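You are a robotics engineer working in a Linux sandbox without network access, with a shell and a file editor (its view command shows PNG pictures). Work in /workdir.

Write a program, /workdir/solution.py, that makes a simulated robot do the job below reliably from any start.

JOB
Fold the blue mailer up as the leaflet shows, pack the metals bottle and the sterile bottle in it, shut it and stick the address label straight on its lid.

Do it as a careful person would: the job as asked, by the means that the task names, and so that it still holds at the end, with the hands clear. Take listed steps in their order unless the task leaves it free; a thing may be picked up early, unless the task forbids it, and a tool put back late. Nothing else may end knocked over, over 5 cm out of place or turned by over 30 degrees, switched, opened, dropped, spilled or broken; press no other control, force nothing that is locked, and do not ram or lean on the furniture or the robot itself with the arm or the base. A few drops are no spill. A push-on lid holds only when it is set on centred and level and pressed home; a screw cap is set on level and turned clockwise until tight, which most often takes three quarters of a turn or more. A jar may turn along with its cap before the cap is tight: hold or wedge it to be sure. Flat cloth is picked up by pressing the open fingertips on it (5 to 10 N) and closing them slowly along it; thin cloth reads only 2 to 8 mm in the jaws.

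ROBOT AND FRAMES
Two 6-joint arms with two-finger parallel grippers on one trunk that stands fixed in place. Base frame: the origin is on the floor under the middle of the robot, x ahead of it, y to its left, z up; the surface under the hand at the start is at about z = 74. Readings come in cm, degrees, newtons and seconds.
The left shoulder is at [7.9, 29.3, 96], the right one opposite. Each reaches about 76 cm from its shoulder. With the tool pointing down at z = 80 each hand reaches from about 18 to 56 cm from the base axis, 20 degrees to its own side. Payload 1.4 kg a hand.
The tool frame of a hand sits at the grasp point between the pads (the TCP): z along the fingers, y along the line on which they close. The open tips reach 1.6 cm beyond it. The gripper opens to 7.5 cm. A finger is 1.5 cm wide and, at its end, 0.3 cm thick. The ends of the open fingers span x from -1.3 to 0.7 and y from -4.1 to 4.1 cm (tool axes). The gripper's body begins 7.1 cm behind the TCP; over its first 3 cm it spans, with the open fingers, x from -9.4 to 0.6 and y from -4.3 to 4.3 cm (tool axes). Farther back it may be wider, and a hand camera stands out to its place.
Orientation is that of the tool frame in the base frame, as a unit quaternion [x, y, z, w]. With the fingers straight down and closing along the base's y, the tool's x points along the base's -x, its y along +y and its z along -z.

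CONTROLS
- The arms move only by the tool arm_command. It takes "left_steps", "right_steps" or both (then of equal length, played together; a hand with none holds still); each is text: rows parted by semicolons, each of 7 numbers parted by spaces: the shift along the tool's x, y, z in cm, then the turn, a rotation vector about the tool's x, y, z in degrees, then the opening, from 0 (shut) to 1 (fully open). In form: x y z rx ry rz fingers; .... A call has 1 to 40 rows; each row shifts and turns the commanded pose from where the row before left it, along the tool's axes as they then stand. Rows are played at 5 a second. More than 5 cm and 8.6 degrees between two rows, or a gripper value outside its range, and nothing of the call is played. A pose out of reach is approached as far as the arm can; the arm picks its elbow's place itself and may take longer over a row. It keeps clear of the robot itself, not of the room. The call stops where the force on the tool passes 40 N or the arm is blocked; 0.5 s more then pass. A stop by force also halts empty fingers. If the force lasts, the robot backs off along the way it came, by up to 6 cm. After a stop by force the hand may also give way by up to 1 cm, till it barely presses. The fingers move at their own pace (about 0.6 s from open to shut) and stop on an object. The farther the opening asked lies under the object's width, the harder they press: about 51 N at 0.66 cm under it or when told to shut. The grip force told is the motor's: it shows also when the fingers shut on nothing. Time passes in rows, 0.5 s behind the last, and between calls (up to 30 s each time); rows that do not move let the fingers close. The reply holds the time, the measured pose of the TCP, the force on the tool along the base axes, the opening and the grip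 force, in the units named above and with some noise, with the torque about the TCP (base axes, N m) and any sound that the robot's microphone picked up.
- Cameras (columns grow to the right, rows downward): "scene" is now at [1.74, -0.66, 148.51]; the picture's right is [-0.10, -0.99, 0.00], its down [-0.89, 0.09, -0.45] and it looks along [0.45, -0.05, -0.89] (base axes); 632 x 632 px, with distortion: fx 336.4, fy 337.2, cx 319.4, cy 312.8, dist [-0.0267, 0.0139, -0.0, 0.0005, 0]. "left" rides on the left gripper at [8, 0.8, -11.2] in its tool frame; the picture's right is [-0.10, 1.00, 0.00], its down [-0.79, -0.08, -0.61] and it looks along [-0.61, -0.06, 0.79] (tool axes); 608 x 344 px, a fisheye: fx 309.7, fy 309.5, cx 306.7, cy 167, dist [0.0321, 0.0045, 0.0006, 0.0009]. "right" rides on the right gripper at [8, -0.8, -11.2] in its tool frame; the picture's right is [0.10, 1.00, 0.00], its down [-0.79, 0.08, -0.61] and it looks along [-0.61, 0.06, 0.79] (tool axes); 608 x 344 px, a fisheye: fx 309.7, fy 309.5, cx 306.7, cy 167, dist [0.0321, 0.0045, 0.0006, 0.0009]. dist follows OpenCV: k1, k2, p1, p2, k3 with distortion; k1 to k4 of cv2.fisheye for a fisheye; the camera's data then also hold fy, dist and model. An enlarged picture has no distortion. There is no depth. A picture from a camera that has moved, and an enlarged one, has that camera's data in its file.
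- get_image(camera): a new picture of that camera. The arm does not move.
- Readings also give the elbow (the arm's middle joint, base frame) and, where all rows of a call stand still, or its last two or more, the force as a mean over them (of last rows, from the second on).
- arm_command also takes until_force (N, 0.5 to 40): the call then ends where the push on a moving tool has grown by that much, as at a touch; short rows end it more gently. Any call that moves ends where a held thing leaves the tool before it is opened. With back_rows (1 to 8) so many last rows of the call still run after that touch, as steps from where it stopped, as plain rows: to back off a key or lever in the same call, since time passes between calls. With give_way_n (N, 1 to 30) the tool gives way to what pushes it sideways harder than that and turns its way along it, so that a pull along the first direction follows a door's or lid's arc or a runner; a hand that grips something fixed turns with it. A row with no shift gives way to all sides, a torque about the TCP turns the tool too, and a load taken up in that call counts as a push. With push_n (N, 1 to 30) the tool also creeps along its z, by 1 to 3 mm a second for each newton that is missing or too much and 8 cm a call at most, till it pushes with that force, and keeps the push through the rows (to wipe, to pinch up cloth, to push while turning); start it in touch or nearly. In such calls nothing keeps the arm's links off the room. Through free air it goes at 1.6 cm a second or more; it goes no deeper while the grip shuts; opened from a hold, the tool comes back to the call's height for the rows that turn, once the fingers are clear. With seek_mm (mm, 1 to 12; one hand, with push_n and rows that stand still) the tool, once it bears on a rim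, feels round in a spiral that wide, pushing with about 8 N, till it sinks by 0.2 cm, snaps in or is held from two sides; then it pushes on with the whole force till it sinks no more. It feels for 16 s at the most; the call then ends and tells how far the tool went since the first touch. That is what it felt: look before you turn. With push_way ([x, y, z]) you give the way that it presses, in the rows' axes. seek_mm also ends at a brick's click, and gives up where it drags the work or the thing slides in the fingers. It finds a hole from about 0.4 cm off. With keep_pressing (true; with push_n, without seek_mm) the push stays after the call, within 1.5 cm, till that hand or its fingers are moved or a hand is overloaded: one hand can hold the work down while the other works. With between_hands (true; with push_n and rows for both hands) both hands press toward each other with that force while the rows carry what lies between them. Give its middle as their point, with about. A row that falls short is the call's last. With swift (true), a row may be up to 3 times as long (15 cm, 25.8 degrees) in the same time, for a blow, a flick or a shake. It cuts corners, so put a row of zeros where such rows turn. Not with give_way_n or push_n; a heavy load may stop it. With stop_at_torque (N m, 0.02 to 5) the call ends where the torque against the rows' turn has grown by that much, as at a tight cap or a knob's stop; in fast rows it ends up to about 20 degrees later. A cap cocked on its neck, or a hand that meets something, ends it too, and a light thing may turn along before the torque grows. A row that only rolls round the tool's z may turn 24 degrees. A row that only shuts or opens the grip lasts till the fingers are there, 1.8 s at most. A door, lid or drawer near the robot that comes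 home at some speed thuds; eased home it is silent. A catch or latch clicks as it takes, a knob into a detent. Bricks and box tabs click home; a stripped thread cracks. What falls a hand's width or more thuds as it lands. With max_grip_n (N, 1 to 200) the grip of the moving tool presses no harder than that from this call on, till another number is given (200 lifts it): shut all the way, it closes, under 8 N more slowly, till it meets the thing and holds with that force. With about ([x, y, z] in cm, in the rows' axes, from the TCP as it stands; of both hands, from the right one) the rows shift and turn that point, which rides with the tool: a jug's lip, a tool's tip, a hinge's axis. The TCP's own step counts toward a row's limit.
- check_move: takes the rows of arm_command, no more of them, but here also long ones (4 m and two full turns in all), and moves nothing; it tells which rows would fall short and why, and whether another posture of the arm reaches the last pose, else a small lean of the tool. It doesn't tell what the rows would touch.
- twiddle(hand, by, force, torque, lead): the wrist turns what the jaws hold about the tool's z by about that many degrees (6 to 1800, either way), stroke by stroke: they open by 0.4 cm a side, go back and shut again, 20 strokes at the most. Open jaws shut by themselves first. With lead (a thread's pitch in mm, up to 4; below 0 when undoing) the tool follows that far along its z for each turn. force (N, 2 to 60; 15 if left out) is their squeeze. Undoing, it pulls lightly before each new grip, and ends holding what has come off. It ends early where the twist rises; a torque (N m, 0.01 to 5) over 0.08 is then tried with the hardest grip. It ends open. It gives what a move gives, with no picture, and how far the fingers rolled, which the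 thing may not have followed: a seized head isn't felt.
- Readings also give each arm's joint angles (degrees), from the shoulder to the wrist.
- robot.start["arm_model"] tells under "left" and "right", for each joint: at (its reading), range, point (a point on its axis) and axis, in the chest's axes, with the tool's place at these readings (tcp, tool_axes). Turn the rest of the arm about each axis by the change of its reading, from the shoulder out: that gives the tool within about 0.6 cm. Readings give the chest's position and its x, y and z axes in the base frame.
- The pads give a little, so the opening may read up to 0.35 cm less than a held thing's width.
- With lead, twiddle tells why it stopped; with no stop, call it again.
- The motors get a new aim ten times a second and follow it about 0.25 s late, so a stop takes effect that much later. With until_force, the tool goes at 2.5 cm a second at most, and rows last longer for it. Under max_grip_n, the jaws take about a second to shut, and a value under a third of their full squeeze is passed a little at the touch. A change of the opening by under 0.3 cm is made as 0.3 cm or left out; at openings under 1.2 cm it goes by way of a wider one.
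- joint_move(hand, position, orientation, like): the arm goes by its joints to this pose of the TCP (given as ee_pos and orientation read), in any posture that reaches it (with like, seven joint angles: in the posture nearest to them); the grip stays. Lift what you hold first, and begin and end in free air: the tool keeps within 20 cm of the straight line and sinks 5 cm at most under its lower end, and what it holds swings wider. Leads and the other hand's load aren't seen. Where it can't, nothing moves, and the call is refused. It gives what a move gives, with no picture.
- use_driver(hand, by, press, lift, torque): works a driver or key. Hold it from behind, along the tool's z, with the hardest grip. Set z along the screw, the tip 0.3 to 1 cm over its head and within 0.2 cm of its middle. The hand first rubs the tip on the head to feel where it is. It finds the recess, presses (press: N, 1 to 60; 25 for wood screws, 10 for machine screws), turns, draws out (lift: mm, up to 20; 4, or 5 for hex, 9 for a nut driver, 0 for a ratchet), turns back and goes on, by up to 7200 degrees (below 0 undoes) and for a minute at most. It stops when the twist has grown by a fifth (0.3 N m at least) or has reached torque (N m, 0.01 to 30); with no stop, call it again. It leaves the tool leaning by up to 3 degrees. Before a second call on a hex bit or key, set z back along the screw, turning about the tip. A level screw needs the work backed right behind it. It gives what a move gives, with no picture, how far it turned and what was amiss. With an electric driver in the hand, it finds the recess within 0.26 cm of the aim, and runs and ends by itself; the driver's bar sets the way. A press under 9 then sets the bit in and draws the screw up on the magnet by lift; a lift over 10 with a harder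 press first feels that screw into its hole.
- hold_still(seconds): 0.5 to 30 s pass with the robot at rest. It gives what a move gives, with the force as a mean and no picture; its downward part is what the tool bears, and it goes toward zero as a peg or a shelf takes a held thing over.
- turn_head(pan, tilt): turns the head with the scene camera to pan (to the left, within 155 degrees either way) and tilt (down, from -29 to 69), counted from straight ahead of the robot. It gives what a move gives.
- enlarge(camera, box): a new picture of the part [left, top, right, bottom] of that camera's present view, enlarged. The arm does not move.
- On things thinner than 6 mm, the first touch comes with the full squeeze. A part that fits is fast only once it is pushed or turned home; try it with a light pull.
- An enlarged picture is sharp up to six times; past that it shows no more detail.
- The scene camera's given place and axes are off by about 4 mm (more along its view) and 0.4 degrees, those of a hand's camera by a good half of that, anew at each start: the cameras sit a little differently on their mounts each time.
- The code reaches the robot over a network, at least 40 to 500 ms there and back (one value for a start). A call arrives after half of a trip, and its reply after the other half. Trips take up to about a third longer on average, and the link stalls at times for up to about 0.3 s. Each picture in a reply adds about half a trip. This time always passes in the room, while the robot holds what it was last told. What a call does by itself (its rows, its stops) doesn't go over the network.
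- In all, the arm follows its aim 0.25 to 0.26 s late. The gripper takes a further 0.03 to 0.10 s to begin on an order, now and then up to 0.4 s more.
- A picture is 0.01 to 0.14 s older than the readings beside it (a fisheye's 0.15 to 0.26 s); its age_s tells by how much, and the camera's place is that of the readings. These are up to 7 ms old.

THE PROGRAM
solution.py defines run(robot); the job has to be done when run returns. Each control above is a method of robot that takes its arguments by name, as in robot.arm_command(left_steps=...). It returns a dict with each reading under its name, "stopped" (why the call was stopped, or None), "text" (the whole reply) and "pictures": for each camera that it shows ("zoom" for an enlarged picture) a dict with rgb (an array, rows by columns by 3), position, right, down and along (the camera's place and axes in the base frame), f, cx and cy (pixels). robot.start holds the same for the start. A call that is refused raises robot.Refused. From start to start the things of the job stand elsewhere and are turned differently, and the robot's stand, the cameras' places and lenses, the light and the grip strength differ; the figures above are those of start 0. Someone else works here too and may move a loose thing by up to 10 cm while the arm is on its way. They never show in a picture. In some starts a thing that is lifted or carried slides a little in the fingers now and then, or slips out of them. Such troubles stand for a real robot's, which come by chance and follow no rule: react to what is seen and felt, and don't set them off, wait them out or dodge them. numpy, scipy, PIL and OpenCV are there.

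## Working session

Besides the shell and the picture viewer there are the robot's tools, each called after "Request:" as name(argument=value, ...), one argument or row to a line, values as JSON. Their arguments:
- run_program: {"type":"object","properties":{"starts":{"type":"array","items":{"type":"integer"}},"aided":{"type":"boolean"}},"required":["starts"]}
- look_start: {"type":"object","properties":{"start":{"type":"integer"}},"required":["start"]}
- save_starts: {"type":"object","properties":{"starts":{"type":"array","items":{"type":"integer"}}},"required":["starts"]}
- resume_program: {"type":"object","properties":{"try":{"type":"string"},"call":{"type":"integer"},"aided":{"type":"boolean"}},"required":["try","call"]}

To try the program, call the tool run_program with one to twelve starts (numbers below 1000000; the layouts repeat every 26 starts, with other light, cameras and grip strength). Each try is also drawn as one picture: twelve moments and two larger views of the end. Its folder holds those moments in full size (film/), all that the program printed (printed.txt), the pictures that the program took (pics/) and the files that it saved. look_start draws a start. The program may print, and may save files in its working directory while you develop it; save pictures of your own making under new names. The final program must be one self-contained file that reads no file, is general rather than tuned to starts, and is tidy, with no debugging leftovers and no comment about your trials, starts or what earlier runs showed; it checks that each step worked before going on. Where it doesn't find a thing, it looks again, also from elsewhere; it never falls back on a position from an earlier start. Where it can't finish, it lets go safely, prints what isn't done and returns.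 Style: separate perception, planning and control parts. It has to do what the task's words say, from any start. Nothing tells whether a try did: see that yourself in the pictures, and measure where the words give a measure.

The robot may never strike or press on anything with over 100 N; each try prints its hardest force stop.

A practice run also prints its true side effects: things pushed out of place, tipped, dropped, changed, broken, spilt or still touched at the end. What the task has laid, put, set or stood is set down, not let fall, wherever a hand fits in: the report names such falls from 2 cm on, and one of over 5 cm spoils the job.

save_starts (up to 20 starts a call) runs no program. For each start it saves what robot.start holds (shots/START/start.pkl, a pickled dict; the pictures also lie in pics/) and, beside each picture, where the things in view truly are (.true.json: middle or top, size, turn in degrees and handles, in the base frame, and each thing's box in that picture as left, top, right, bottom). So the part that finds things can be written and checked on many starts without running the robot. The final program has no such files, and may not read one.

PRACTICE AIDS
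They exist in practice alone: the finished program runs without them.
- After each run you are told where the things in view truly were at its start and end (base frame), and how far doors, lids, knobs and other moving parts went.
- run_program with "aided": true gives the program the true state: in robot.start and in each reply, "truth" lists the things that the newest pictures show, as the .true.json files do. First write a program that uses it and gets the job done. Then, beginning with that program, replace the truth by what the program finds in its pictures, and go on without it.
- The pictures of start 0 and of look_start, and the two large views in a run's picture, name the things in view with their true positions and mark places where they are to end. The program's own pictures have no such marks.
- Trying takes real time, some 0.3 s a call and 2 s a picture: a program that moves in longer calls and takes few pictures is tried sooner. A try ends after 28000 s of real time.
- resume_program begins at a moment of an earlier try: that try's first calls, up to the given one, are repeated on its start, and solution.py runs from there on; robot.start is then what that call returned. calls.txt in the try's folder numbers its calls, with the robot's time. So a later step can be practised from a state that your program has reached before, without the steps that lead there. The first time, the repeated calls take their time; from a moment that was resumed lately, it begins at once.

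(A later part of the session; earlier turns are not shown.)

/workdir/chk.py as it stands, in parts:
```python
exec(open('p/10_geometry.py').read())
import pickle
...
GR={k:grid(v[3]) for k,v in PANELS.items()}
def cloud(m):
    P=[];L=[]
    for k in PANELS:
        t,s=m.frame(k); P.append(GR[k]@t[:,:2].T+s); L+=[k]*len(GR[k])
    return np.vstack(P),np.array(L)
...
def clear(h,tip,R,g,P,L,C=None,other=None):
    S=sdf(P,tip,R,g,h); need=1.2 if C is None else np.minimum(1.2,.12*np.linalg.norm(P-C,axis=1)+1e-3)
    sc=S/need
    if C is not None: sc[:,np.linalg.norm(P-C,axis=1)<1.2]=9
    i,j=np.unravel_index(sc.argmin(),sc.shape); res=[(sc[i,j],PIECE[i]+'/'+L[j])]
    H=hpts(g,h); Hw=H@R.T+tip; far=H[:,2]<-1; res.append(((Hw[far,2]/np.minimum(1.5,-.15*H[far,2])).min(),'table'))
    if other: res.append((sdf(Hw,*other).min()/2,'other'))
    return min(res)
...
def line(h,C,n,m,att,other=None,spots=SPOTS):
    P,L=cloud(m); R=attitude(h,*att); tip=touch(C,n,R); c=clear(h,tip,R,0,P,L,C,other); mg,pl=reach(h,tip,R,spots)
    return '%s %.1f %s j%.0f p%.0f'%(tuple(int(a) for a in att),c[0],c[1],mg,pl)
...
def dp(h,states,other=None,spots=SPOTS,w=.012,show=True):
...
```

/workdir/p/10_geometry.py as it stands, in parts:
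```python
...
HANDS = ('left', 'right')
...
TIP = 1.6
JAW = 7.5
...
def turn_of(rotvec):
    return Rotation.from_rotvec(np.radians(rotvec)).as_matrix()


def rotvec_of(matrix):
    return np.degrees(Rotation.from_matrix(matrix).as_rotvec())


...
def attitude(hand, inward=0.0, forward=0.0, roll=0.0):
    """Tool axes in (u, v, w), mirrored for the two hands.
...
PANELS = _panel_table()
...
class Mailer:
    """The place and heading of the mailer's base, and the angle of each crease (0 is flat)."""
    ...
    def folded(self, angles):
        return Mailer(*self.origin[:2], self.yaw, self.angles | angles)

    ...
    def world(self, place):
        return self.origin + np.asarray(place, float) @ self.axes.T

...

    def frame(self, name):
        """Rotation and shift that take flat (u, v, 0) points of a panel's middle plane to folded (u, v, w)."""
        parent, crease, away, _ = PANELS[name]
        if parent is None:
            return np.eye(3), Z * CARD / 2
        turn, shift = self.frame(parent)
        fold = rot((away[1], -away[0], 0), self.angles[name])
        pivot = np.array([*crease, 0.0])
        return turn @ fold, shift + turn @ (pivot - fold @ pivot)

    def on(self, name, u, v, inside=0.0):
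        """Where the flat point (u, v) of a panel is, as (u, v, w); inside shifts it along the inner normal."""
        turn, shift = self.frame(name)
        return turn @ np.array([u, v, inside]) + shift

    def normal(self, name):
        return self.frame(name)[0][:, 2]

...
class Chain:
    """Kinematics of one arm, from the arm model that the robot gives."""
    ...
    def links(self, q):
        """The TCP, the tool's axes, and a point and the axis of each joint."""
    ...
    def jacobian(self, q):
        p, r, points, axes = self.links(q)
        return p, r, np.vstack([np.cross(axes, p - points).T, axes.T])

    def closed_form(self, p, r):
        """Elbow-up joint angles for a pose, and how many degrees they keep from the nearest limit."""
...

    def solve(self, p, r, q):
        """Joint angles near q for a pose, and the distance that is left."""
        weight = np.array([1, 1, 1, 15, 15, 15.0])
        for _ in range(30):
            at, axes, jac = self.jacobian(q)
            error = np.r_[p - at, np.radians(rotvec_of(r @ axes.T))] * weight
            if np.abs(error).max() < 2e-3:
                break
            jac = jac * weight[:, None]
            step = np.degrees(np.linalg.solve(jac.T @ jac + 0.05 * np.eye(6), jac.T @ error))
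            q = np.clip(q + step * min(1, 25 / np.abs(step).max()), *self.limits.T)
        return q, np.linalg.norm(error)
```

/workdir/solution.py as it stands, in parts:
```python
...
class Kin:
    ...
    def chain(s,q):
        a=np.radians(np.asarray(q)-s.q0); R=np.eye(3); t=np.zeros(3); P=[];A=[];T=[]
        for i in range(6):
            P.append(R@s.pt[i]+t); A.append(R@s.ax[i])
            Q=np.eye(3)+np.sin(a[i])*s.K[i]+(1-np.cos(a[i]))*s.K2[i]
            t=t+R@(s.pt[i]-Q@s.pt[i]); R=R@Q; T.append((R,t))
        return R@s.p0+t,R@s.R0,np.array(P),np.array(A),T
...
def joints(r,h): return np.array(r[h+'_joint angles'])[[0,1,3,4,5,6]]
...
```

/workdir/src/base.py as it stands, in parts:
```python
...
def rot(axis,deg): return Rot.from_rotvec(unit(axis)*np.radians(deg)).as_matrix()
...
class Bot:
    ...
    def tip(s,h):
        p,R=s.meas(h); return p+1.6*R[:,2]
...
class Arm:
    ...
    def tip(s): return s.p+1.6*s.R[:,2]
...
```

```bash
cd /workdir && python3 - <<'EOF'
s=open('p/10_geometry.py').read()
s=s.replace('''    def solve(self, p, r, q):''','''    def load(self, q):
        """Roughly the torque (N m) that the arm's weight puts on each joint, beyond that of a usual posture."""
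        p, r, points, axes = self.links(q)
        masses = [(1, 1.4, points[1:3].mean(0)), (2, 1.0, points[2:4].mean(0)), (3, .45, points[4]),
                  (4, .4, points[5]), (5, .7, p + r @ np.array([-4, 0, -9.0]))]
        torque = -np.array([0, 11, 5.4, .5, 0, 0])
        for joint, mass, centre in masses:
            arms = (centre - points[:joint + 1]) / 100
            torque[:joint + 1] += 9.81 * mass * (arms[:, 0] * axes[:joint + 1, 1] - arms[:, 1] * axes[:joint + 1, 0])
        return torque

    def solve(self, p, r, q):''')
s+='''

class Errors:
    """How an arm's true joint angles and camera mount differ from what is read.

    The 24 values are, for each joint, an offset, a give under load and half the backlash, and then a shift
    and a turn of the camera on its mount.
    """

    USUAL = np.r_[np.zeros(6), 0, .1, .15, .4, .4, 0, -.15, -.08, -.03, -.05, -.03, -.08, np.zeros(6)]
    SPREAD = np.r_[1, 1.5, 2.5, 3, 2, 2.5, 1e-3, .05, .08, .4, .4, 1e-3, [.05] * 6, [.2] * 3, [.25] * 3]

    def __init__(self, values=USUAL):
        self.values = np.array(values, float)
        self.offset, self.give, self.backlash, mount = self.values.reshape(4, 6)
        self.shift, self.turn = mount[:3], turn_of(mount[3:])

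    def slack(self, load, sense):
        return self.offset + self.give * load + self.backlash * sense


class Aim:
    """A place for the point midway between the fingertips, with the tool's axes, the jaws' gap and a push."""

    def __init__(self, tip, axes, gap=None, push=(0, 0, 0)):
        self.tip, self.axes, self.gap, self.push = np.asarray(tip, float), axes, gap, np.asarray(push, float)

    @property
    def tcp(self):
        return self.tip - TIP * self.axes[:, 2]

    def but(self, shift=(0, 0, 0), gap=None, push=(0, 0, 0)):
        return Aim(self.tip + shift, self.axes, self.gap if gap is None else gap, push)

    def toward(self, other, part):
        axes = self.axes @ turn_of(part * rotvec_of(self.axes.T @ other.axes))
        return Aim(self.tip + part * (other.tip - self.tip), axes, self.gap + part * (other.gap - self.gap),
                   self.push + part * (other.push - self.push))
'''
s=s.replace('''    def frame(self, name):
        """Rot''','''    def aim(self, place, axes, gap=None, push=(0, 0, 0)):
        return Aim(self.world(place), self.axes @ axes, gap, self.axes @ np.asarray(push, float))

    def frame(self, name):
        """Rot''')
open('p/10_geometry.py','w').write(s)
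EOF
cat > p/40_control.py <<'EOF'


# ======================================================================================================
# Control
# ======================================================================================================

class Trouble(Exception):
    """A step did not work."""


class Arm:
    """One arm: where it truly is, where it is aimed, and the commands that take it there.

    The joints are soft and stick, so each is commanded beyond its goal by its dead band, in the way that it
    moves, and further by the angle that makes the wanted push.
    """

    STIFFNESS = np.array([80, 80, 80, 10, 10, 10.0])

    def __init__(self, start, hand):
        self.hand, self.chain, self.errors = hand, Chain(start, hand), Errors()
        self.bands = {1: np.array([.48, 1.4, .7, .8, .82, .85]), -1: -np.array([.38, 1.4, 1, .8, .85, .85])}
        self.sense, self.travel = np.zeros(6), np.zeros(6)
        self.read(start)
        self.command, self.goal, self.sent = self.q.copy(), self.q.copy(), self.reading
        self.aim = self.actual.but(gap=min(JAW, self.gap))

    def read(self, reply):
        def value(name):
            return reply[f'{self.hand}_{name}']

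        self.reading = np.array(value('ee_pos')), Rotation.from_quat(value('orientation')).as_matrix()
        self.q = self.chain.solve(*self.reading, np.array(value('joint angles'))[Chain.USED])[0]
        self.gap, self.grip, self.force = value('opening'), value('finger_force'), np.array(value('wrist_force'))

    def slack(self, q, sense):
        return self.errors.slack(self.chain.load(q), sense)

    @property
    def actual(self):
        p, r = self.chain.pose(self.q + self.slack(self.q, self.sense))
        return Aim(p + TIP * r[:, 2], r, self.gap)

    @property
    def band(self):
        return np.where(self.sense > 0, self.bands[1], np.where(self.sense < 0, self.bands[-1], 0))

    def believe(self, errors):
        self.errors = errors
        self.aim = self.actual.but(gap=self.aim.gap)
        self.goal = self.q.copy()

    def commands(self, way):
        """The pose to command for each aim of a way."""
        poses, turned_at = [], self.q.copy()
        self.travel = np.zeros(6)
        for aim in way:
            slack = self.slack(self.goal, self.sense / 2)
            self.goal = self.chain.solve(aim.tcp, aim.axes, self.goal + slack)[0] - slack
            step = self.goal - turned_at
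            moves = np.abs(step) > 0.06
            sense = np.where(moves, np.sign(step), self.sense)
            self.travel = self.travel * (sense == self.sense) + np.abs(step) * moves
            self.sense, turned_at = sense, np.where(moves, self.goal, turned_at)
            command = self.goal + self.band - self.errors.backlash * sense / 2
            if aim.push.any():
                _, axes, jac = self.chain.jacobian(self.goal)
                at_tip = jac[:3] + np.cross(jac[3:].T, TIP * axes[:, 2]).T
                command = command + np.degrees(at_tip.T @ aim.push / 100 / self.STIFFNESS)
            self.command = np.clip(command, self.chain.limits[:, 0] + 0.3, self.chain.limits[:, 1] - 0.3)
            poses.append((*self.chain.pose(self.command), aim.gap))
        self.aim = way[-1]
        return poses

    def learn_bands(self, q_before):
        """After a move through free air, the lag of each joint that moved is its dead band."""
        moved = (self.travel > 0.5) & (np.abs(self.q - q_before) > 0.3)
        for sense, band in self.bands.items():
            band += 0.6 * np.clip(self.command - self.q - band, -0.6, 0.6) * (moved & (self.sense == sense))

    def lost_track(self):
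        return np.abs(self.command - self.q - self.band).max() > 3.0

    def way(self, aims, speed, turn, rows):
        """One aim a row from the present aim through the given ones, easing out at the end."""
        way, last = [self.aim], self.aim
        for aim in aims:
            aim = aim.but(gap=last.gap if aim.gap is None else aim.gap, push=aim.push)
            count = rows or int(np.ceil(max(np.linalg.norm(aim.tcp - last.tcp) / speed,
                                            np.linalg.norm(rotvec_of(last.axes.T @ aim.axes)) / turn,
                                            np.linalg.norm(aim.push - last.push) / 4, 1) - 1e-6))
            way += [last.toward(aim, (i + 1) / count) for i in range(count)]
            last = aim
        before = way[-2].but(gap=last.gap, push=last.push)
        size = max(np.linalg.norm(last.tcp - before.tcp) / 0.35, np.linalg.norm(rotvec_of(before.axes.T @ last.axes)))
        parts = (.5, .8, .93) if size > 3 else (.6, .88) if size > 1.5 else ()
        return way[1:-1] + [before.toward(last, part) for part in parts] + [last]

    def swing(self, aim):
        """Aims along a straight line on which the tool turns as it would in a move by the joints."""
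        start, end = self.goal + self.slack(self.goal, 0), self.chain.closed_form(aim.tcp, aim.axes)[0]
        count = int(np.abs(end - start)[3:].max() / 20) + 1
        between = [Aim(self.aim.tip + part * (aim.tip - self.aim.tip), self.chain.pose(start + part * (end - start))[1])
                   for part in np.arange(1, count) / count]
        return between + [aim]


class Body:
    """The robot's two arms and cameras."""

    FULL_GRIP = 200

    def __init__(self, robot):
        self.robot = robot
        self.arms = {hand: Arm(robot.start, hand) for hand in HANDS}
        self.reply = robot.start

    def call(self, control, **arguments):
        self.reply = getattr(self.robot, control)(**arguments)
        if 'left_ee_pos' in self.reply:
            for arm in self.arms.values():
                arm.read(self.reply)
        return self.reply

    def move(self, aims, speed=2.0, turn=5.0, rows=None, grip=FULL_GRIP, free=False):
        """Takes each hand through its aims; speed and turn are per row. Tells whether the move ran to its end."""
        before = {hand: self.arms[hand].q.copy() for hand in aims}
        poses = {hand: self.arms[hand].commands(self.arms[hand].way(way if isinstance(way, list) else [way],
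                                                                    speed, turn, rows))
                 for hand, way in aims.items()}
        if not self._play(self._in_step(poses), grip):
            for hand in aims:
                self._assume_here(self.arms[hand])
            return False
        if free:
            for hand in aims:
                arm = self.arms[hand]
                if arm.lost_track():
                    self.reset(hand)
                else:
                    arm.learn_bands(before[hand])
        return True

    def fly(self, aims, speed=3.5):
        """A move through free air, in which the tool may turn far."""
        return self.move({hand: self.arms[hand].swing(aim) for hand, aim in aims.items()}, speed, 7.5, free=True)

    def reset(self, hand):
        """Commands the arm's present pose outright, so that the robot's aim is known again."""
        arm = self.arms[hand]
        pose = arm.reading
        self.call('joint_move', hand=hand, position=pose[0].tolist(),
                  orientation=Rotation.from_matrix(pose[1]).as_quat().tolist())
        arm.sent, arm.command = pose, arm.chain.solve(*pose, arm.q)[0]
        arm.believe(arm.errors)

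    @staticmethod
    def _assume_here(arm):
        arm.sent, arm.command = arm.reading, arm.q.copy()
        arm.believe(arm.errors)

    def _in_step(self, poses):
        """The hands' poses as lists of equal length, with steps that are too long divided."""
        rows, last = {hand: [] for hand in poses}, {hand: self.arms[hand].sent for hand in poses}
        for i in range(max(map(len, poses.values()))):
            goal = {hand: way[min(i, len(way) - 1)] for hand, way in poses.items()}
            turn = {hand: rotvec_of(last[hand][1].T @ goal[hand][1]) for hand in poses}
            count = 1 + int(max(max(np.linalg.norm(goal[hand][0] - last[hand][0]) / 4.8,
                                    np.linalg.norm(turn[hand]) / 8.3) for hand in poses))
            for hand in poses:
                (p, r), (end, _, gap) = last[hand][:2], goal[hand]
                rows[hand] += [(p + (end - p) * k / count, r @ turn_of(turn[hand] * k / count), gap)
                               for k in range(1, count + 1)]
            last = goal
        return rows

    def _play(self, rows, grip):
        for first in range(0, max(map(len, rows.values())), 40):
            steps = {}
            for hand, way in rows.items():
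                arm, text = self.arms[hand], []
                for p, r, gap in way[first:first + 40]:
                    at, axes = arm.sent
                    numbers = [*axes.T @ (p - at), *rotvec_of(axes.T @ r), np.clip(gap / JAW, 0, 1)]
                    text.append(' '.join(f'{number:.4f}' for number in numbers))
                    arm.sent = p, r
                steps[hand + '_steps'] = ';'.join(text)
            if self.call('arm_command', max_grip_n=grip, **steps)['stopped']:
                return False
        return True
EOF
cat > dev.py <<'EOF'


# ---- dev harness ----
np.set_printoptions(precision=2, suppress=True, linewidth=170)
CAL={(20, 'right'): [0.684, -1.044, 1.87, -2.294, 1.164, 2.187, 0.0, 0.113, 0.203, -0.052, 1.178, 0.0, -0.14, -0.091, -0.015, -0.035, -0.046, -0.075, 0.41, 0.222, -0.028, -0.168, -0.443, -0.038], (20, 'left'): [-1.347, 2.25, -3.169, 5.103, 0.668, 0.339, 0.0, -0.113, 0.13, 0.786, -0.522, 0.0, -0.295, -0.111, 0.028, -0.115, -0.048, -0.213, -0.129, 0.091, 0.028, 0.034, 0.096, -0.035], (13, 'right'): [-0.743, -1.089, 3.473, -3.486, -2.152, 3.605, -0.0, 0.204, 0.337, 0.169, 1.775, 0.0, -0.09, -0.064, -0.041, -0.047, 0.091, -0.113, 0.152, -0.017, -0.424, -0.098, 0.079, 0.023], (13, 'left'): [-0.316, 0.544, 0.2, -0.013, 1.227, 2.325, -0.0, 0.099, 0.213, 0.677, 0.327, 0.0, -0.163, -0.102, -0.017, -0.045, 0.003, -0.081, -0.127, -0.007, 0.167, -0.045, -0.494, -0.018]}
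NAMES={'front wall':'front','back wall':'back','lid':'lid','tuck flap':'tuck'}
for _h in HANDS: NAMES|={_h+' front ear':_h+' front ear',_h+' back ear':_h+' back ear',_h+' outer wall':_h+' outer',_h+' wall top':_h+' top',_h+' inner wall':_h+' inner',_h+' lid wing':_h+' wing'}
class DevBody(Body):
    def __init__(s,robot):
        Body.__init__(s,robot); s.truth={}; s.n=0; s.note(robot.start); s.scene=None
    def note(s,r):
        for t in r.get('truth',[]): t['n']=s.n; s.truth[t['name'].replace('blue mailer ','')]=t
    def call(s,c,**a):
        r=Body.call(s,c,**a); s.n+=1; s.note(r)
        if r.get('stopped'): print('STOP',s.n,r['stopped'][:150])
        if 'click' in r.get('text','') or 'thud' in r.get('text',''): print('SOUND',s.n,[l for l in r['text'].split('\n') if 'click' in l or 'thud' in l][0][:100])
        return r
    def reset(s,h):
        a=s.arms[h]; print('RESET',s.n,h,(a.command-a.q-a.band).round(1)); Body.reset(s,h)
    def true(s):
        m=s.truth['blue mailer']
        return Mailer(*m['centre'][:2],m['yaw'],{NAMES[k]:t['now'] for k,t in s.truth.items() if k in NAMES})
    def say(s,tag,*only):
        m=s.truth['blue mailer']; ab=lambda k:''.join(w[0] for w in k.split()).upper() if ' ' in k else k
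        print(tag,'#%d'%s.n,m['centre'],m['yaw'],m['tilt'],' '.join('%s=%.0f%s'%(ab(NAMES[k]),t['now'],'' if t['n']==s.n else '?') for k,t in sorted(s.truth.items()) if k in NAMES and abs(t['now'])>1.5 and (not only or any(o in NAMES[k] for o in only))))
    def zoom(s,p,half=20.):
        if s.scene is None: s.scene=s.call('get_image',camera='scene')['pictures']['scene']
        c=s.scene; d=np.asarray(p,float)-c['position']; z=d@c['along']
        u=c['cx']+c['f']*(d@c['right'])/z; v=c['cy']+c['f']*(d@c['down'])/z; w=half*c['f']/z
        return s.call('enlarge',camera='scene',box=[int(u-w),int(v-w),int(u-w)+int(2*w),int(v-w)+int(2*w)])['pictures']['zoom']
EOF
cat > b.sh <<'EOF'
#!/bin/bash
cat p/[0-9]*.py dev.py "$@" > solution.py; python3 -m py_compile solution.py; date
EOF
grep -o '"name": "[^"]*"' shots/20/pics/000_scene.true.json | sort -u | head -30; cat exp/e12.py | head -30
```

```text
"name": "address label"
"name": "blue mailer front wall"
"name": "blue mailer inside"
"name": "blue mailer left back ear"
"name": "blue mailer left front ear"
"name": "blue mailer left inner wall"
"name": "blue mailer left outer wall"
"name": "blue mailer left wall top"
"name": "blue mailer right back ear"
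"name": "blue mailer right front ear"
"name": "blue mailer right inner wall"
"name": "blue mailer right outer wall"
"name": "blue mailer right wall top"
"name": "blue mailer"
"name": "metals bottle"
"name": "sterile bottle"
def run(robot):
    b=Bot2(robot); b.head(0,62)
    for h in b.a: b.a[h].calibrate(CAL[20,h])
    b.go(left=at([25,40,98],DOWN,0),right=at([35,-5,88],DOWN,1),free=True)
    def A(*ks): return [b.truth.get(k,{}).get('now') for k in ks]
    for N,t1,sq,u0 in [(8,-1.5,.3,2.2),(8,0,.3,2.2),(14,-1.5,.3,2.2),(14,0,.6,2.2),(5,0,.3,2.2)]:
        c,M=b.mframe(); W=lambda u,v,w:c+M@np.array([u,v,w]); U,V=M[:,0],M[:,1]; L=lambda p:M.T@(p-c)
        def T(vi,psi,op,w=.17,F=0,fv=0):
            R=rot(U,-psi)@frame(-Z,-V); return at(W(u0,vi,w)+R[:,1]*op/2,R,op/7.5,-F*Z+fv*V)
        op=6.6
        b.go(right=T(-11.2+op,-5,op,4),free=True); b.go(right=T(-11.2+op,-5,op,1.5),free=True)
        b.go(right=[T(-11.2+op,-5,op,.57),T(-11.2+op,-5,op,.57,2.5)],speed=.3)
        vi=-9.6+op
        b.go(right=[T(-11.2+op,-5,op,.57,2.5,2),T(vi,-5,op,.57,2.5,2)],speed=.25); s='N%d t%.1f %s'%(N,t1,L(b.a['right'].tip))
        b.go(right=T(vi,t1,op,F=N),n=6)
        b.go(right=T(vi,t1,op-sq,F=N),n=3); b.note(robot.enlarge(camera='right',box=[220,70,400,200]))
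        s+=' op%.2f g%.1f'%(b.a['right'].opening,b.last['right_finger_force'])
        for psi,k in((5,.3),(13,.3),(24,.6)):
            b.go(right=T(vi,psi,op-sq-k,F=N),n=10); s+=' | %s op%.2f g%.1f'%(A('front wall'),b.a['right'].opening,b.last['right_finger_force'])
            if psi==5: b.note(robot.enlarge(camera='right',box=[220,70,400,200]))
        b.note(robot.enlarge(camera='right',box=[220,70,400,200]))
        b.go(right=[T(vi,20,7.4,F=2),T(vi,10,7.4,4)]); print(s,A('front wall'))
        b.go(right=[T(-7.5,0,0,4),T(-7.5,0,0,.17),T(-7.5,0,0,.17,5),T(-7.5,0,0,3)],speed=1); b.pic('right'); b.angles()
```

```bash
cd /workdir && cat > t7.py <<'EOF'
exec(open('chk.py').read())
pin=(np.array([-5,0,.16]),attitude('left',30,0,90),4,'left')
base={'right inner':20,'left inner':20,'right wing':14}
st=[]
for a,r in((12,4.2),(45,4.2),(75,4.2),(100,4.2)):
    m=Mailer(40,0,-90,base|{'front':a}); st.append((m.on('front',4,-5.3-r),m.normal('front'),m))
print('front',*dp('right',st,pin),sep='\n  ')
st=[]
for a,r,u in((6,10.5,7.5),(25,9.5,7.5),(50,7.5,7),(75,5.5,7),(95,4.2,7)):
    m=Mailer(40,0,-90,base|{'front':50,'back':a,'right wing':25}); n='lid' if r>5 else 'back'; st.append((m.on(n,u,5.3+r),m.normal(n),m))
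print('back',*dp('right',st,pin),sep='\n  ')
pin=(np.array([-13,0,.16]),attitude('left',40,0,90),4,'left')
st=[]
for a,r in((45,4.2),(80,4.2),(110,4.2),(140,4.2),(172,4.2)):
    m=Mailer(40,0,-90,base|{'front':50,'back':a,'right wing':20}); st.append((m.on('back',6.5,5.3+r),m.normal('back'),m))
print('back2',*dp('right',st,pin),sep='\n  ')
st=[]
for a,r in((45,4.2),(80,4.2),(110,4.2),(140,4.2),(175,4.2)):
    m=Mailer(40,0,-90,base|{'front':a,'back':90,'right wing':20}); st.append((m.on('front',3,-5.3-r),m.normal('front'),m))
print('front2',*dp('right',st,pin),sep='\n  ')
EOF
time python3 t7.py
```

```text
front
  (10, -10, -15) 1.4 other j39 p3
  (10, 0, -15) 1.3 other j48 p2
  (10, 0, -15) 1.1 finger/front j43 p3
  (10, 0, -15) 1.1 finger/front j40 p5
back
  (20, 40, 60) 1.1 finger/lid j51 p22
  (20, 40, 60) 1.1 other j60 p21
  (20, 40, 60) 1.3 other j52 p17
  (30, 50, 60) 1.5 body/right wing j32 p12
  (30, 60, 60) 0.7 body/right wing j16 p8
back2
  (20, 40, 60) 3.0 finger/back j47 p15
  (20, 40, 60) 0.9 finger/lid j43 p13
  (40, -10, 75) 0.8 body/right wing j25 p22
  (40, -10, 75) 2.8 finger/lid j38 p20
  (40, -10, 75) 1.9 cam/right inner j47 p18
front2
  (20, 0, 90) 1.4 finger/front j50 p7
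  (20, 0, 90) 1.4 finger/front j53 p10
  (20, 0, 90) 1.8 finger/front j49 p12
  (20, 0, 90) 2.1 body/right wing j46 p14
  (20, 0, 90) 1.4 body/right wing j42 p15
real	0m45.629s
user	0m45.227s
sys	0m0.459s
```

```bash
cd /workdir && python3 - <<'EOF'
s=open('chk.py').read()
s=s.replace("def cloud(m):\n    P=[];L=[]\n","POLY={k:np.array(v[3],'f') for k,v in PANELS.items()}\nFR={}\ndef cloud(m):\n    P=[];L=[]; FR.update({k:m.frame(k) for k in PANELS})\n")
s=s.replace("    if other: res.append","""    for sg in ((0,) if g==0 else (-1,1)):
        A=tip+R@[0,sg*(g/2+.1),-.05]; B=np.array([[x,sg*(g/2+.1),-8.7] for x in(0,-4,-8.5)])@R.T+tip
        for k,(t,s) in FR.items():
            a=(A-s)@t; b=(B-s)@t
            for e in b[b[:,2]*a[2]<0]:
                x=a+(e-a)*a[2]/(a[2]-e[2]); d=cv2.pointPolygonTest(POLY[k],(float(x[0]),float(x[1])),True)
                if d>0: res.append((-d,'cross/'+k))
    if other: res.append""")
open('chk.py','w').write(s)
EOF
cat > t7.py <<'EOF'
exec(open('chk.py').read())
pin=(np.array([-5,0,.16]),attitude('left',30,0,90),4,'left')
base={'right inner':20,'left inner':20,'right wing':14}
st=[]
for a,r in((25,4.9),(50,4.7),(75,4.2),(100,4.2)):
    m=Mailer(40,0,-90,base|{'front':a}); st.append((m.on('front',4,-5.3-r),m.normal('front'),m))
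print('front',*dp('right',st,pin),sep='\n  ')
for att in [(40,25,0),(50,30,0),(40,30,30),(30,25,60),(40,30,60),(50,40,45),(50,40,-30)]: print(line('right',*st[0],att,pin),'|',line('right',*st[0],att,pin,[(40,-2),(40,8)]))
st=[]
for a,r,u,w in((6,10.5,7.5,42),(25,9.5,7.5,38),(50,7.5,7,30),(75,5.5,7,20),(95,4.2,7,20)):
    m=Mailer(40,0,-90,base|{'front':50,'back':a,'right wing':w}); n='lid' if r>5 else 'back'; st.append((m.on(n,u,5.3+r),m.normal(n),m))
print('back',*dp('right',st,pin),sep='\n  ')
for s in st: print(line('right',*s,(55,0,0),pin),'|',line('right',*s,(55,-10,0),pin))
pin=(np.array([-13,0,.16]),attitude('left',40,0,90),4,'left')
st=[]
for a,r in((45,4.2),(80,4.2),(110,4.2),(140,4.2),(172,4.2)):
    m=Mailer(40,0,-90,base|{'front':50,'back':a,'right wing':20}); st.append((m.on('back',7,5.3+r),m.normal('back'),m))
print('back2',*dp('right',st,pin),sep='\n  ')
for s in st: print(line('right',*s,(55,0,0),pin),'|',line('right',*s,(55,-10,0),pin),'|',line('right',*s,(60,0,20),pin))
st=[]
for a,r in((45,4.8),(80,4.2),(110,4.2),(140,4.2),(175,4.2)):
    m=Mailer(40,0,-90,base|{'front':a,'back':90,'right wing':20}); st.append((m.on('front',3,-5.3-r),m.normal('front'),m))
print('front2',*dp('right',st,pin),sep='\n  ')
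EOF
time python3 t7.py
```

```text
front
  (30, 10, 60) 1.3 finger/front j33 p4
  (30, 10, 60) 1.6 other j36 p5
  (30, 10, 60) 1.3 finger/front j40 p7
  (30, 10, 60) 1.2 other j44 p9
(40, 25, 0) -0.1 cross/front j18 p3 | (40, 25, 0) -0.1 cross/front j23 p99
(50, 30, 0) -0.1 cross/front j14 p4 | (50, 30, 0) -0.1 cross/front j19 p99
(40, 30, 30) 1.5 table j14 p2 | (40, 30, 30) 1.5 table j19 p99
(30, 25, 60) 2.0 other j22 p2 | (30, 25, 60) 2.0 other j26 p99
(40, 30, 60) 1.6 table j13 p1 | (40, 30, 60) 1.6 table j17 p99
(50, 40, 45) -0.6 table j3 p-0 | (50, 40, 45) -0.6 table j11 p99
(50, 40, -30) -1.4 finger/front j2 p3 | (50, 40, -30) -1.4 finger/front j11 p99
back
  (50, 20, -15) -0.9 finger/right wing j13 p24
  (70, 40, -45) -1.0 finger/lid j20 p22
  (80, -30, 15) -0.1 table j-20 p22
  (70, -20, 0) 0.5 finger/lid j7 p20
  (60, -20, 0) 1.1 finger/right back ear j11 p19
(55, 0, 0) -1.5 cross/right wing j-30 p26 | (55, -10, 0) -1.6 cross/right wing j-55 p28
(55, 0, 0) -1.6 cross/right wing j-16 p25 | (55, -10, 0) -1.3 finger/right wing j-39 p26
(55, 0, 0) -1.4 finger/right wing j10 p21 | (55, -10, 0) -1.2 finger/right wing j-11 p22
(55, 0, 0) -0.9 finger/lid j34 p18 | (55, -10, 0) -0.2 finger/lid j14 p19
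(55, 0, 0) 0.5 finger/back j34 p16 | (55, -10, 0) 0.9 finger/back j27 p17
back2
  (80, -40, 45) -0.6 finger/right back ear j-19 p21
  (70, -20, 15) 0.6 finger/right wing j11 p19
  (60, -10, 0) 1.3 finger/right back ear j28 p16
  (50, -10, 0) 2.2 finger/lid j37 p14
  (50, -10, 0) 1.1 table j37 p13
(55, 0, 0) -1.3 finger/back j24 p19 | (55, -10, 0) -1.4 finger/lid j3 p20 | (60, 0, 20) -1.4 finger/back j29 p20
(55, 0, 0) -0.6 finger/right wing j34 p17 | (55, -10, 0) 0.2 finger/lid j19 p18 | (60, 0, 20) -0.8 finger/lid j29 p18
(55, 0, 0) 1.1 finger/back j34 p15 | (55, -10, 0) 1.5 finger/back j32 p16 | (60, 0, 20) 1.4 finger/lid j29 p16
(55, 0, 0) 1.9 finger/back j34 p13 | (55, -10, 0) 2.1 finger/back j32 p14 | (60, 0, 20) 1.7 finger/right back ear j29 p14
(55, 0, 0) 1.1 body/right inner j34 p12 | (55, -10, 0) 0.5 table j32 p13 | (60, 0, 20) 0.6 body/right inner j29 p12
front2
  (10, 20, 75) 2.7 finger/front j45 p3
  (10, 20, 75) 1.5 finger/front j49 p6
  (10, 20, 75) 2.5 other j53 p7
  (10, 20, 75) 2.2 other j56 p9
  (10, 20, 75) 2.1 body/lid j57 p10
real	0m47.466s
user	0m46.929s
sys	0m0.541s
```

```bash
cd /workdir && cat > p/30_planning.py <<'EOF'


# ======================================================================================================
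# Planning
# ======================================================================================================

def standoff(axes, normal):
    """How far the middle of shut fingertips is from a plane that their corner touches."""
    return 0.6 * abs(axes[:, 0] @ normal) + 0.22 * abs(axes[:, 1] @ normal)


def rest_aim(mailer, hand):
    """A place beside and above the mailer where a hand waits."""
    return mailer.aim((SIDE[hand] * 24, -6, 17), attitude(hand, 20, 10, 30))


def pin_aim(mailer, hand, u, v, gap, lean=30):
    """Two fingertips standing on a flat panel, one behind the other."""
    axes = attitude(hand, lean, 0, 90)
    return mailer.aim((SIDE[hand] * u, v, CARD + standoff(axes, Z)), axes, gap)


def sweep(mailer, hand, name, keys, follow=None):
    """Aims for shut fingers that push a panel round its crease.

    Each key holds the panel's angle, the flat place (u, v) that is touched, and the tool's attitude; u is
    counted toward the hand's own side. Follow names the panel that is touched, if it is another one.
    """
    keys, aims = np.array(keys, float), []
    angles = np.unique(np.r_[np.arange(keys[0, 0], keys[-1, 0], 6), keys[-1, 0]])
    for angle in angles:
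        u, v, *lean = [np.interp(angle, keys[:, 0], column) for column in keys[:, 1:].T]
        state, axes = mailer.folded({name: angle}), attitude(hand, *lean)
        behind = CARD / 2 + standoff(axes, state.normal(follow or name))
        place = state.on(follow or name, SIDE[hand] * u, v, -behind)
        place[2] = max(place[2], standoff(axes, Z))
        aims.append(mailer.aim(place, axes, 0))
    return aims


class Prising:
    """Lifts the edge of a flat flap: one finger stands behind its crease, the other takes the edge up."""

    def __init__(self, mailer, hand, flap):
        side = SIDE[hand]
        self.mailer = mailer
        self.edge, self.outward, self.span, self.upright = {
            'front': ((side * 2.6, -10.3, 0), -Y, 6.6, attitude(hand, 0, 0, 90)),
            'wing': ((side * 12.95, 16.0, 0), side * X, 6.0, attitude(hand, 0, 20, 0)),
            'inner': ((side * 19.97, 0, 0), side * X, 7.0, attitude(hand, 0, 20, 0)),
        }[flap]

    def aim(self, outer, tilt, height=0.0, press=0.0, pull=0.0, span=None, gap=None):
        """Outer is the outer finger's distance from the edge before the tilt; height is the inner finger's."""
        span = span or self.span
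        lift = rot(np.cross(self.outward, Z), tilt)
        inner = self.edge + (outer - self.span) * self.outward + Z * (CARD + height + standoff(self.upright, Z))
        return self.mailer.aim(inner + lift @ self.outward * span / 2, lift @ self.upright,
                               span if gap is None else gap, -press * Z - pull * self.outward)
EOF
cat > p/50_job.py <<'EOF'


# ======================================================================================================
# The job
# ======================================================================================================

class Job:
    def __init__(self, body):
        self.body = body
        self.mailer = None

    def rise(self, *hands, height=14.0):
        aims = {}
        for hand in hands:
            aim = self.body.arms[hand].aim
            aims[hand] = aim.but(Z * max(0.0, TABLE + height - aim.tip[2]))
        self.body.move(aims, speed=3)

    def rest(self, *hands):
        self.rise(*hands)
        self.body.fly({hand: rest_aim(self.mailer, hand) for hand in hands})

    def pin(self, hand, u, v, gap, lean=30, force=18):
        aim = pin_aim(self.mailer, hand, u, v, gap, lean)
        self.body.fly({hand: aim.but(12 * Z)})
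        self.body.move({hand: aim.but(Z)}, free=True)
        self.body.move({hand: [aim, aim.but(push=-force * Z)]}, speed=0.5)

    def unpin(self, hand):
        aim = self.body.arms[hand].aim
        self.body.move({hand: [aim.but(), aim.but(12 * Z)]})

    def prise(self, hand, flap, grip=6, press=18, top=32):
        body, arm, plan = self.body, self.body.arms[hand], Prising(self.mailer, hand, flap)
        drop = plan.span * sin(5) - CARD
        body.fly({hand: plan.aim(1.0, -5, 8)})
        body.move({hand: plan.aim(1.0, -5, 1.4)}, free=True)
        body.move({hand: [plan.aim(1.0, -5, drop), plan.aim(1.0, -5, drop, 2.5), plan.aim(1.0, -5, drop, 2.5, 2),
                          plan.aim(-0.7, -5, drop, 2.5, 2)]}, speed=0.27)
        body.move({hand: plan.aim(-0.7, -2, 0, press)}, rows=6)
        arm.aim = arm.aim.but(gap=0, push=arm.aim.push)
        body.move({hand: arm.aim}, rows=6, grip=grip)
        gaps = [arm.gap]
        body.move({hand: [plan.aim(-0.7, tilt, 0, press, span=plan.span - 0.4 * (tilt / 32) ** 2, gap=0)
                          for tilt in np.arange(0, top + 1, 2)]}, rows=1, grip=grip)
        gaps.append(arm.gap)
        arm.aim = arm.aim.but(gap=JAW, push=arm.aim.push)
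        body.move({hand: [plan.aim(-0.7, top, 0, 2, gap=JAW), plan.aim(0, 10, 6, gap=JAW)]})
        return gaps
EOF
cat > exp/f1.py <<'EOF'
def setup(robot,start=20):
    b=DevBody(robot); j=Job(b)
    for h in HANDS: b.arms[h].believe(Errors(CAL[start,h]))
    def look(tag=None,*only):
        b.zoom(j.mailer.world((0,3,3)) if j.mailer else (40,0,74),24); j.mailer=b.true()
        if tag: b.say(tag,*only)
    j.look=look
    return b,j
EOF
cat > exp/f2.py <<'EOF'
def run(robot):
    b,j=setup(robot); b.call('turn_head',pan=0,tilt=62); j.look()
    j.rest('left','right'); j.look('start')
    a=b.arms['right']; q=a.q.copy(); b.reset('right'); print('after reset',(a.q-q).round(2))
    j.body.move({'right':a.aim.but((2,2,2))},free=True); print((a.command-a.q-a.band).round(2))
    for flap,name in (('front','front'),('wing','right wing')):
        for k in range(3):
            g=j.prise('right',flap); b.call('get_image',camera='right'); j.look(); print(flap,g,j.mailer.angles[name])
            if j.mailer.angles[name]>11: break
    j.look('prised')
EOF
./b.sh exp/f1.py exp/f2.py
```

```text
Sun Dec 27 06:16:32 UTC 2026
```

Request:
run_program(
  starts=[20],
  aided=true,
)

```text
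start 20: the program ran to its end; ended at 147 s after 63 calls; force stops 1, the hardest at 46 N; side effects: none; picture: runs/024_start20/film.png
truly, at the start (base frame, cm): blue mailer middle [37.1, 5.7, 74.1], turned -92.0 degrees; metals bottle middle [34.9, 36.2, 75.7], turned 122.0 degrees; blue mailer inside top [37.5, 5.6, 74.2], turned -92.0 degrees; sterile bottle middle [55.1, 32.0, 75.7], turned -4.0 degrees; address label middle [40.3, -43.4, 81.5], turned -75.0 degrees; blue mailer left inner wall middle [37.8, 23.2, 74.1], turned to 0.0 degrees (shut 90.0, open 0.0); blue mailer left wall top middle [37.7, 20.5, 74.1], turned to 0.0 degrees (shut 90.0, open 0.0); blue mailer right front ear middle [29.1, -5.7, 74.1], turned to -0.0 degrees (shut 90.0, open 0.0); blue mailer left front ear middle [29.9, 17.6, 74.1], turned to -0.0 degrees (shut 90.0, open 0.0); blue mailer left outer wall middle [37.6, 17.8, 74.1], turned to 0.0 degrees (shut 90.0, open 0.0); blue mailer right outer wall middle [36.7, -6.4, 74.1], turned to 0.0 degrees (shut 90.0, open 0.0); blue mailer right wall top middle [36.6, -9.2, 74.1], turned to 0.0 degrees (shut 90.0, open 0.0); blue mailer right inner wall middle [36.5, -11.8, 74.1], turned to 0.0 degrees (shut 90.0, open 0.0); blue mailer left back ear middle [45.2, 17.0, 74.1], turned to 0.0 degrees (shut 90.0, open 0.0); blue mailer front wall middle [29.4, 5.9, 74.1], turned to 0.0 degrees (shut 90.0, open 0.0); blue mailer right back ear middle [44.3, -6.2, 74.1], turned to 0.0 degrees (shut 90.0, open 0.0)
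truly, at the end (base frame, cm): blue mailer middle [36.2, 7.4, 74.1], turned -97.0 degrees; metals bottle middle [34.9, 36.2, 75.7], turned 122.0 degrees; blue mailer inside top [36.6, 7.3, 74.2], turned -97.0 degrees; sterile bottle middle [55.1, 32.0, 75.7], turned -4.0 degrees; address label middle [40.3, -43.4, 81.5], turned -75.0 degrees; blue mailer right lid wing middle [50.4, -5.1, 74.2], turned to 4.3 degrees (shut 90.0, open 0.0); blue mailer right back ear middle [42.3, -5.1, 74.1], turned to 0.3 degrees (shut 90.0, open 0.0); blue mailer lid middle [51.5, 5.4, 74.1], turned to 0.1 degrees (shut 90.0, open 0.0); blue mailer tuck flap middle [58.9, 4.5, 74.1], turned to 0.6 degrees (shut 90.0, open 0.0); blue mailer back wall middle [43.9, 6.4, 74.1], turned to -0.0 degrees (shut 90.0, open 0.0); blue mailer right outer wall middle [34.6, -4.6, 74.1], turned to -0.0 degrees (shut 90.0, open 0.0); blue mailer right wall top middle [34.3, -7.3, 74.1], turned to 0.0 degrees (shut 90.0, open 0.0); blue mailer right inner wall middle [34.0, -10.0, 74.1], turned to 0.0 degrees (shut 90.0, open 0.0); blue mailer left inner wall middle [38.4, 24.8, 74.1], turned to -0.0 degrees (shut 90.0, open 0.0); blue mailer left front ear middle [30.1, 19.9, 74.5], turned to 0.0 degrees (shut 90.0, open 0.0); blue mailer left wall top middle [38.1, 22.1, 74.1], turned to -0.0 degrees (shut 90.0, open 0.0)
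truly, parts that move: blue mailer left inner wall turns from 90 (shut) to 0 (open) degrees: 0 at the start, -0.1 to 0 on the way, -0 at the end; blue mailer left wall top turns from 90 (shut) to 0 (open) degrees: 0 at the start, -0.1 to 0 on the way, -0 at the end; blue mailer right front ear turns from 90 (shut) to 0 (open) degrees: -0 at the start, -0 to 0.1 on the way, 0 at the end; blue mailer left front ear turns from 90 (shut) to 0 (open) degrees: -0 at the start, -0 to -0 on the way, 0 at the end; blue mailer left outer wall turns from 90 (shut) to 0 (open) degrees: 0 at the start, 0 to 0.6 on the way, 0.5 at the end; blue mailer right outer wall turns from 90 (shut) to 0 (open) degrees: 0 at the start, 0 to 0.6 on the way, -0 at the end; blue mailer right wall top turns from 90 (shut) to 0 (open) degrees: 0 at the start, 0 to 0 on the way, 0 at the end; blue mailer right inner wall turns from 90 (shut) to 0 (open) degrees: 0 at the start, 0 to 0 on the way, 0 at the end
start #6 [37.1, 5.7, 74.1] -92.0 0 
RESET 6 right [-0.1  0.2 -0.   0.  -0.1  0. ]
after reset [ 0.03  0.08 -0.07 -0.   -0.02 -0.11]
[-0.02 -0.28 -0.05  0.04 -0.03 -0.09]
STOP 15 stopped in row 9 (right hand): the force on the tool passed its limit at 46 N (the readings are from after the stop); the commanded pose is now the me
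front [6.33, 0.2] 0.3
front [5.98, 0.33] 7.3
front [5.45, 4.36] 8.3
wing [2.47, 0.0] 0.0
STOP 45 stopped in row 8 (right hand): the arm was blocked (hand on something outside); the commanded pose is now the measured one
wing [3.47, 0.0] 0.0
wing [5.63, 0.0] 4.3
prised #63 [36.2, 7.4, 74.1] -97.0 0 front=8? RW=4
```

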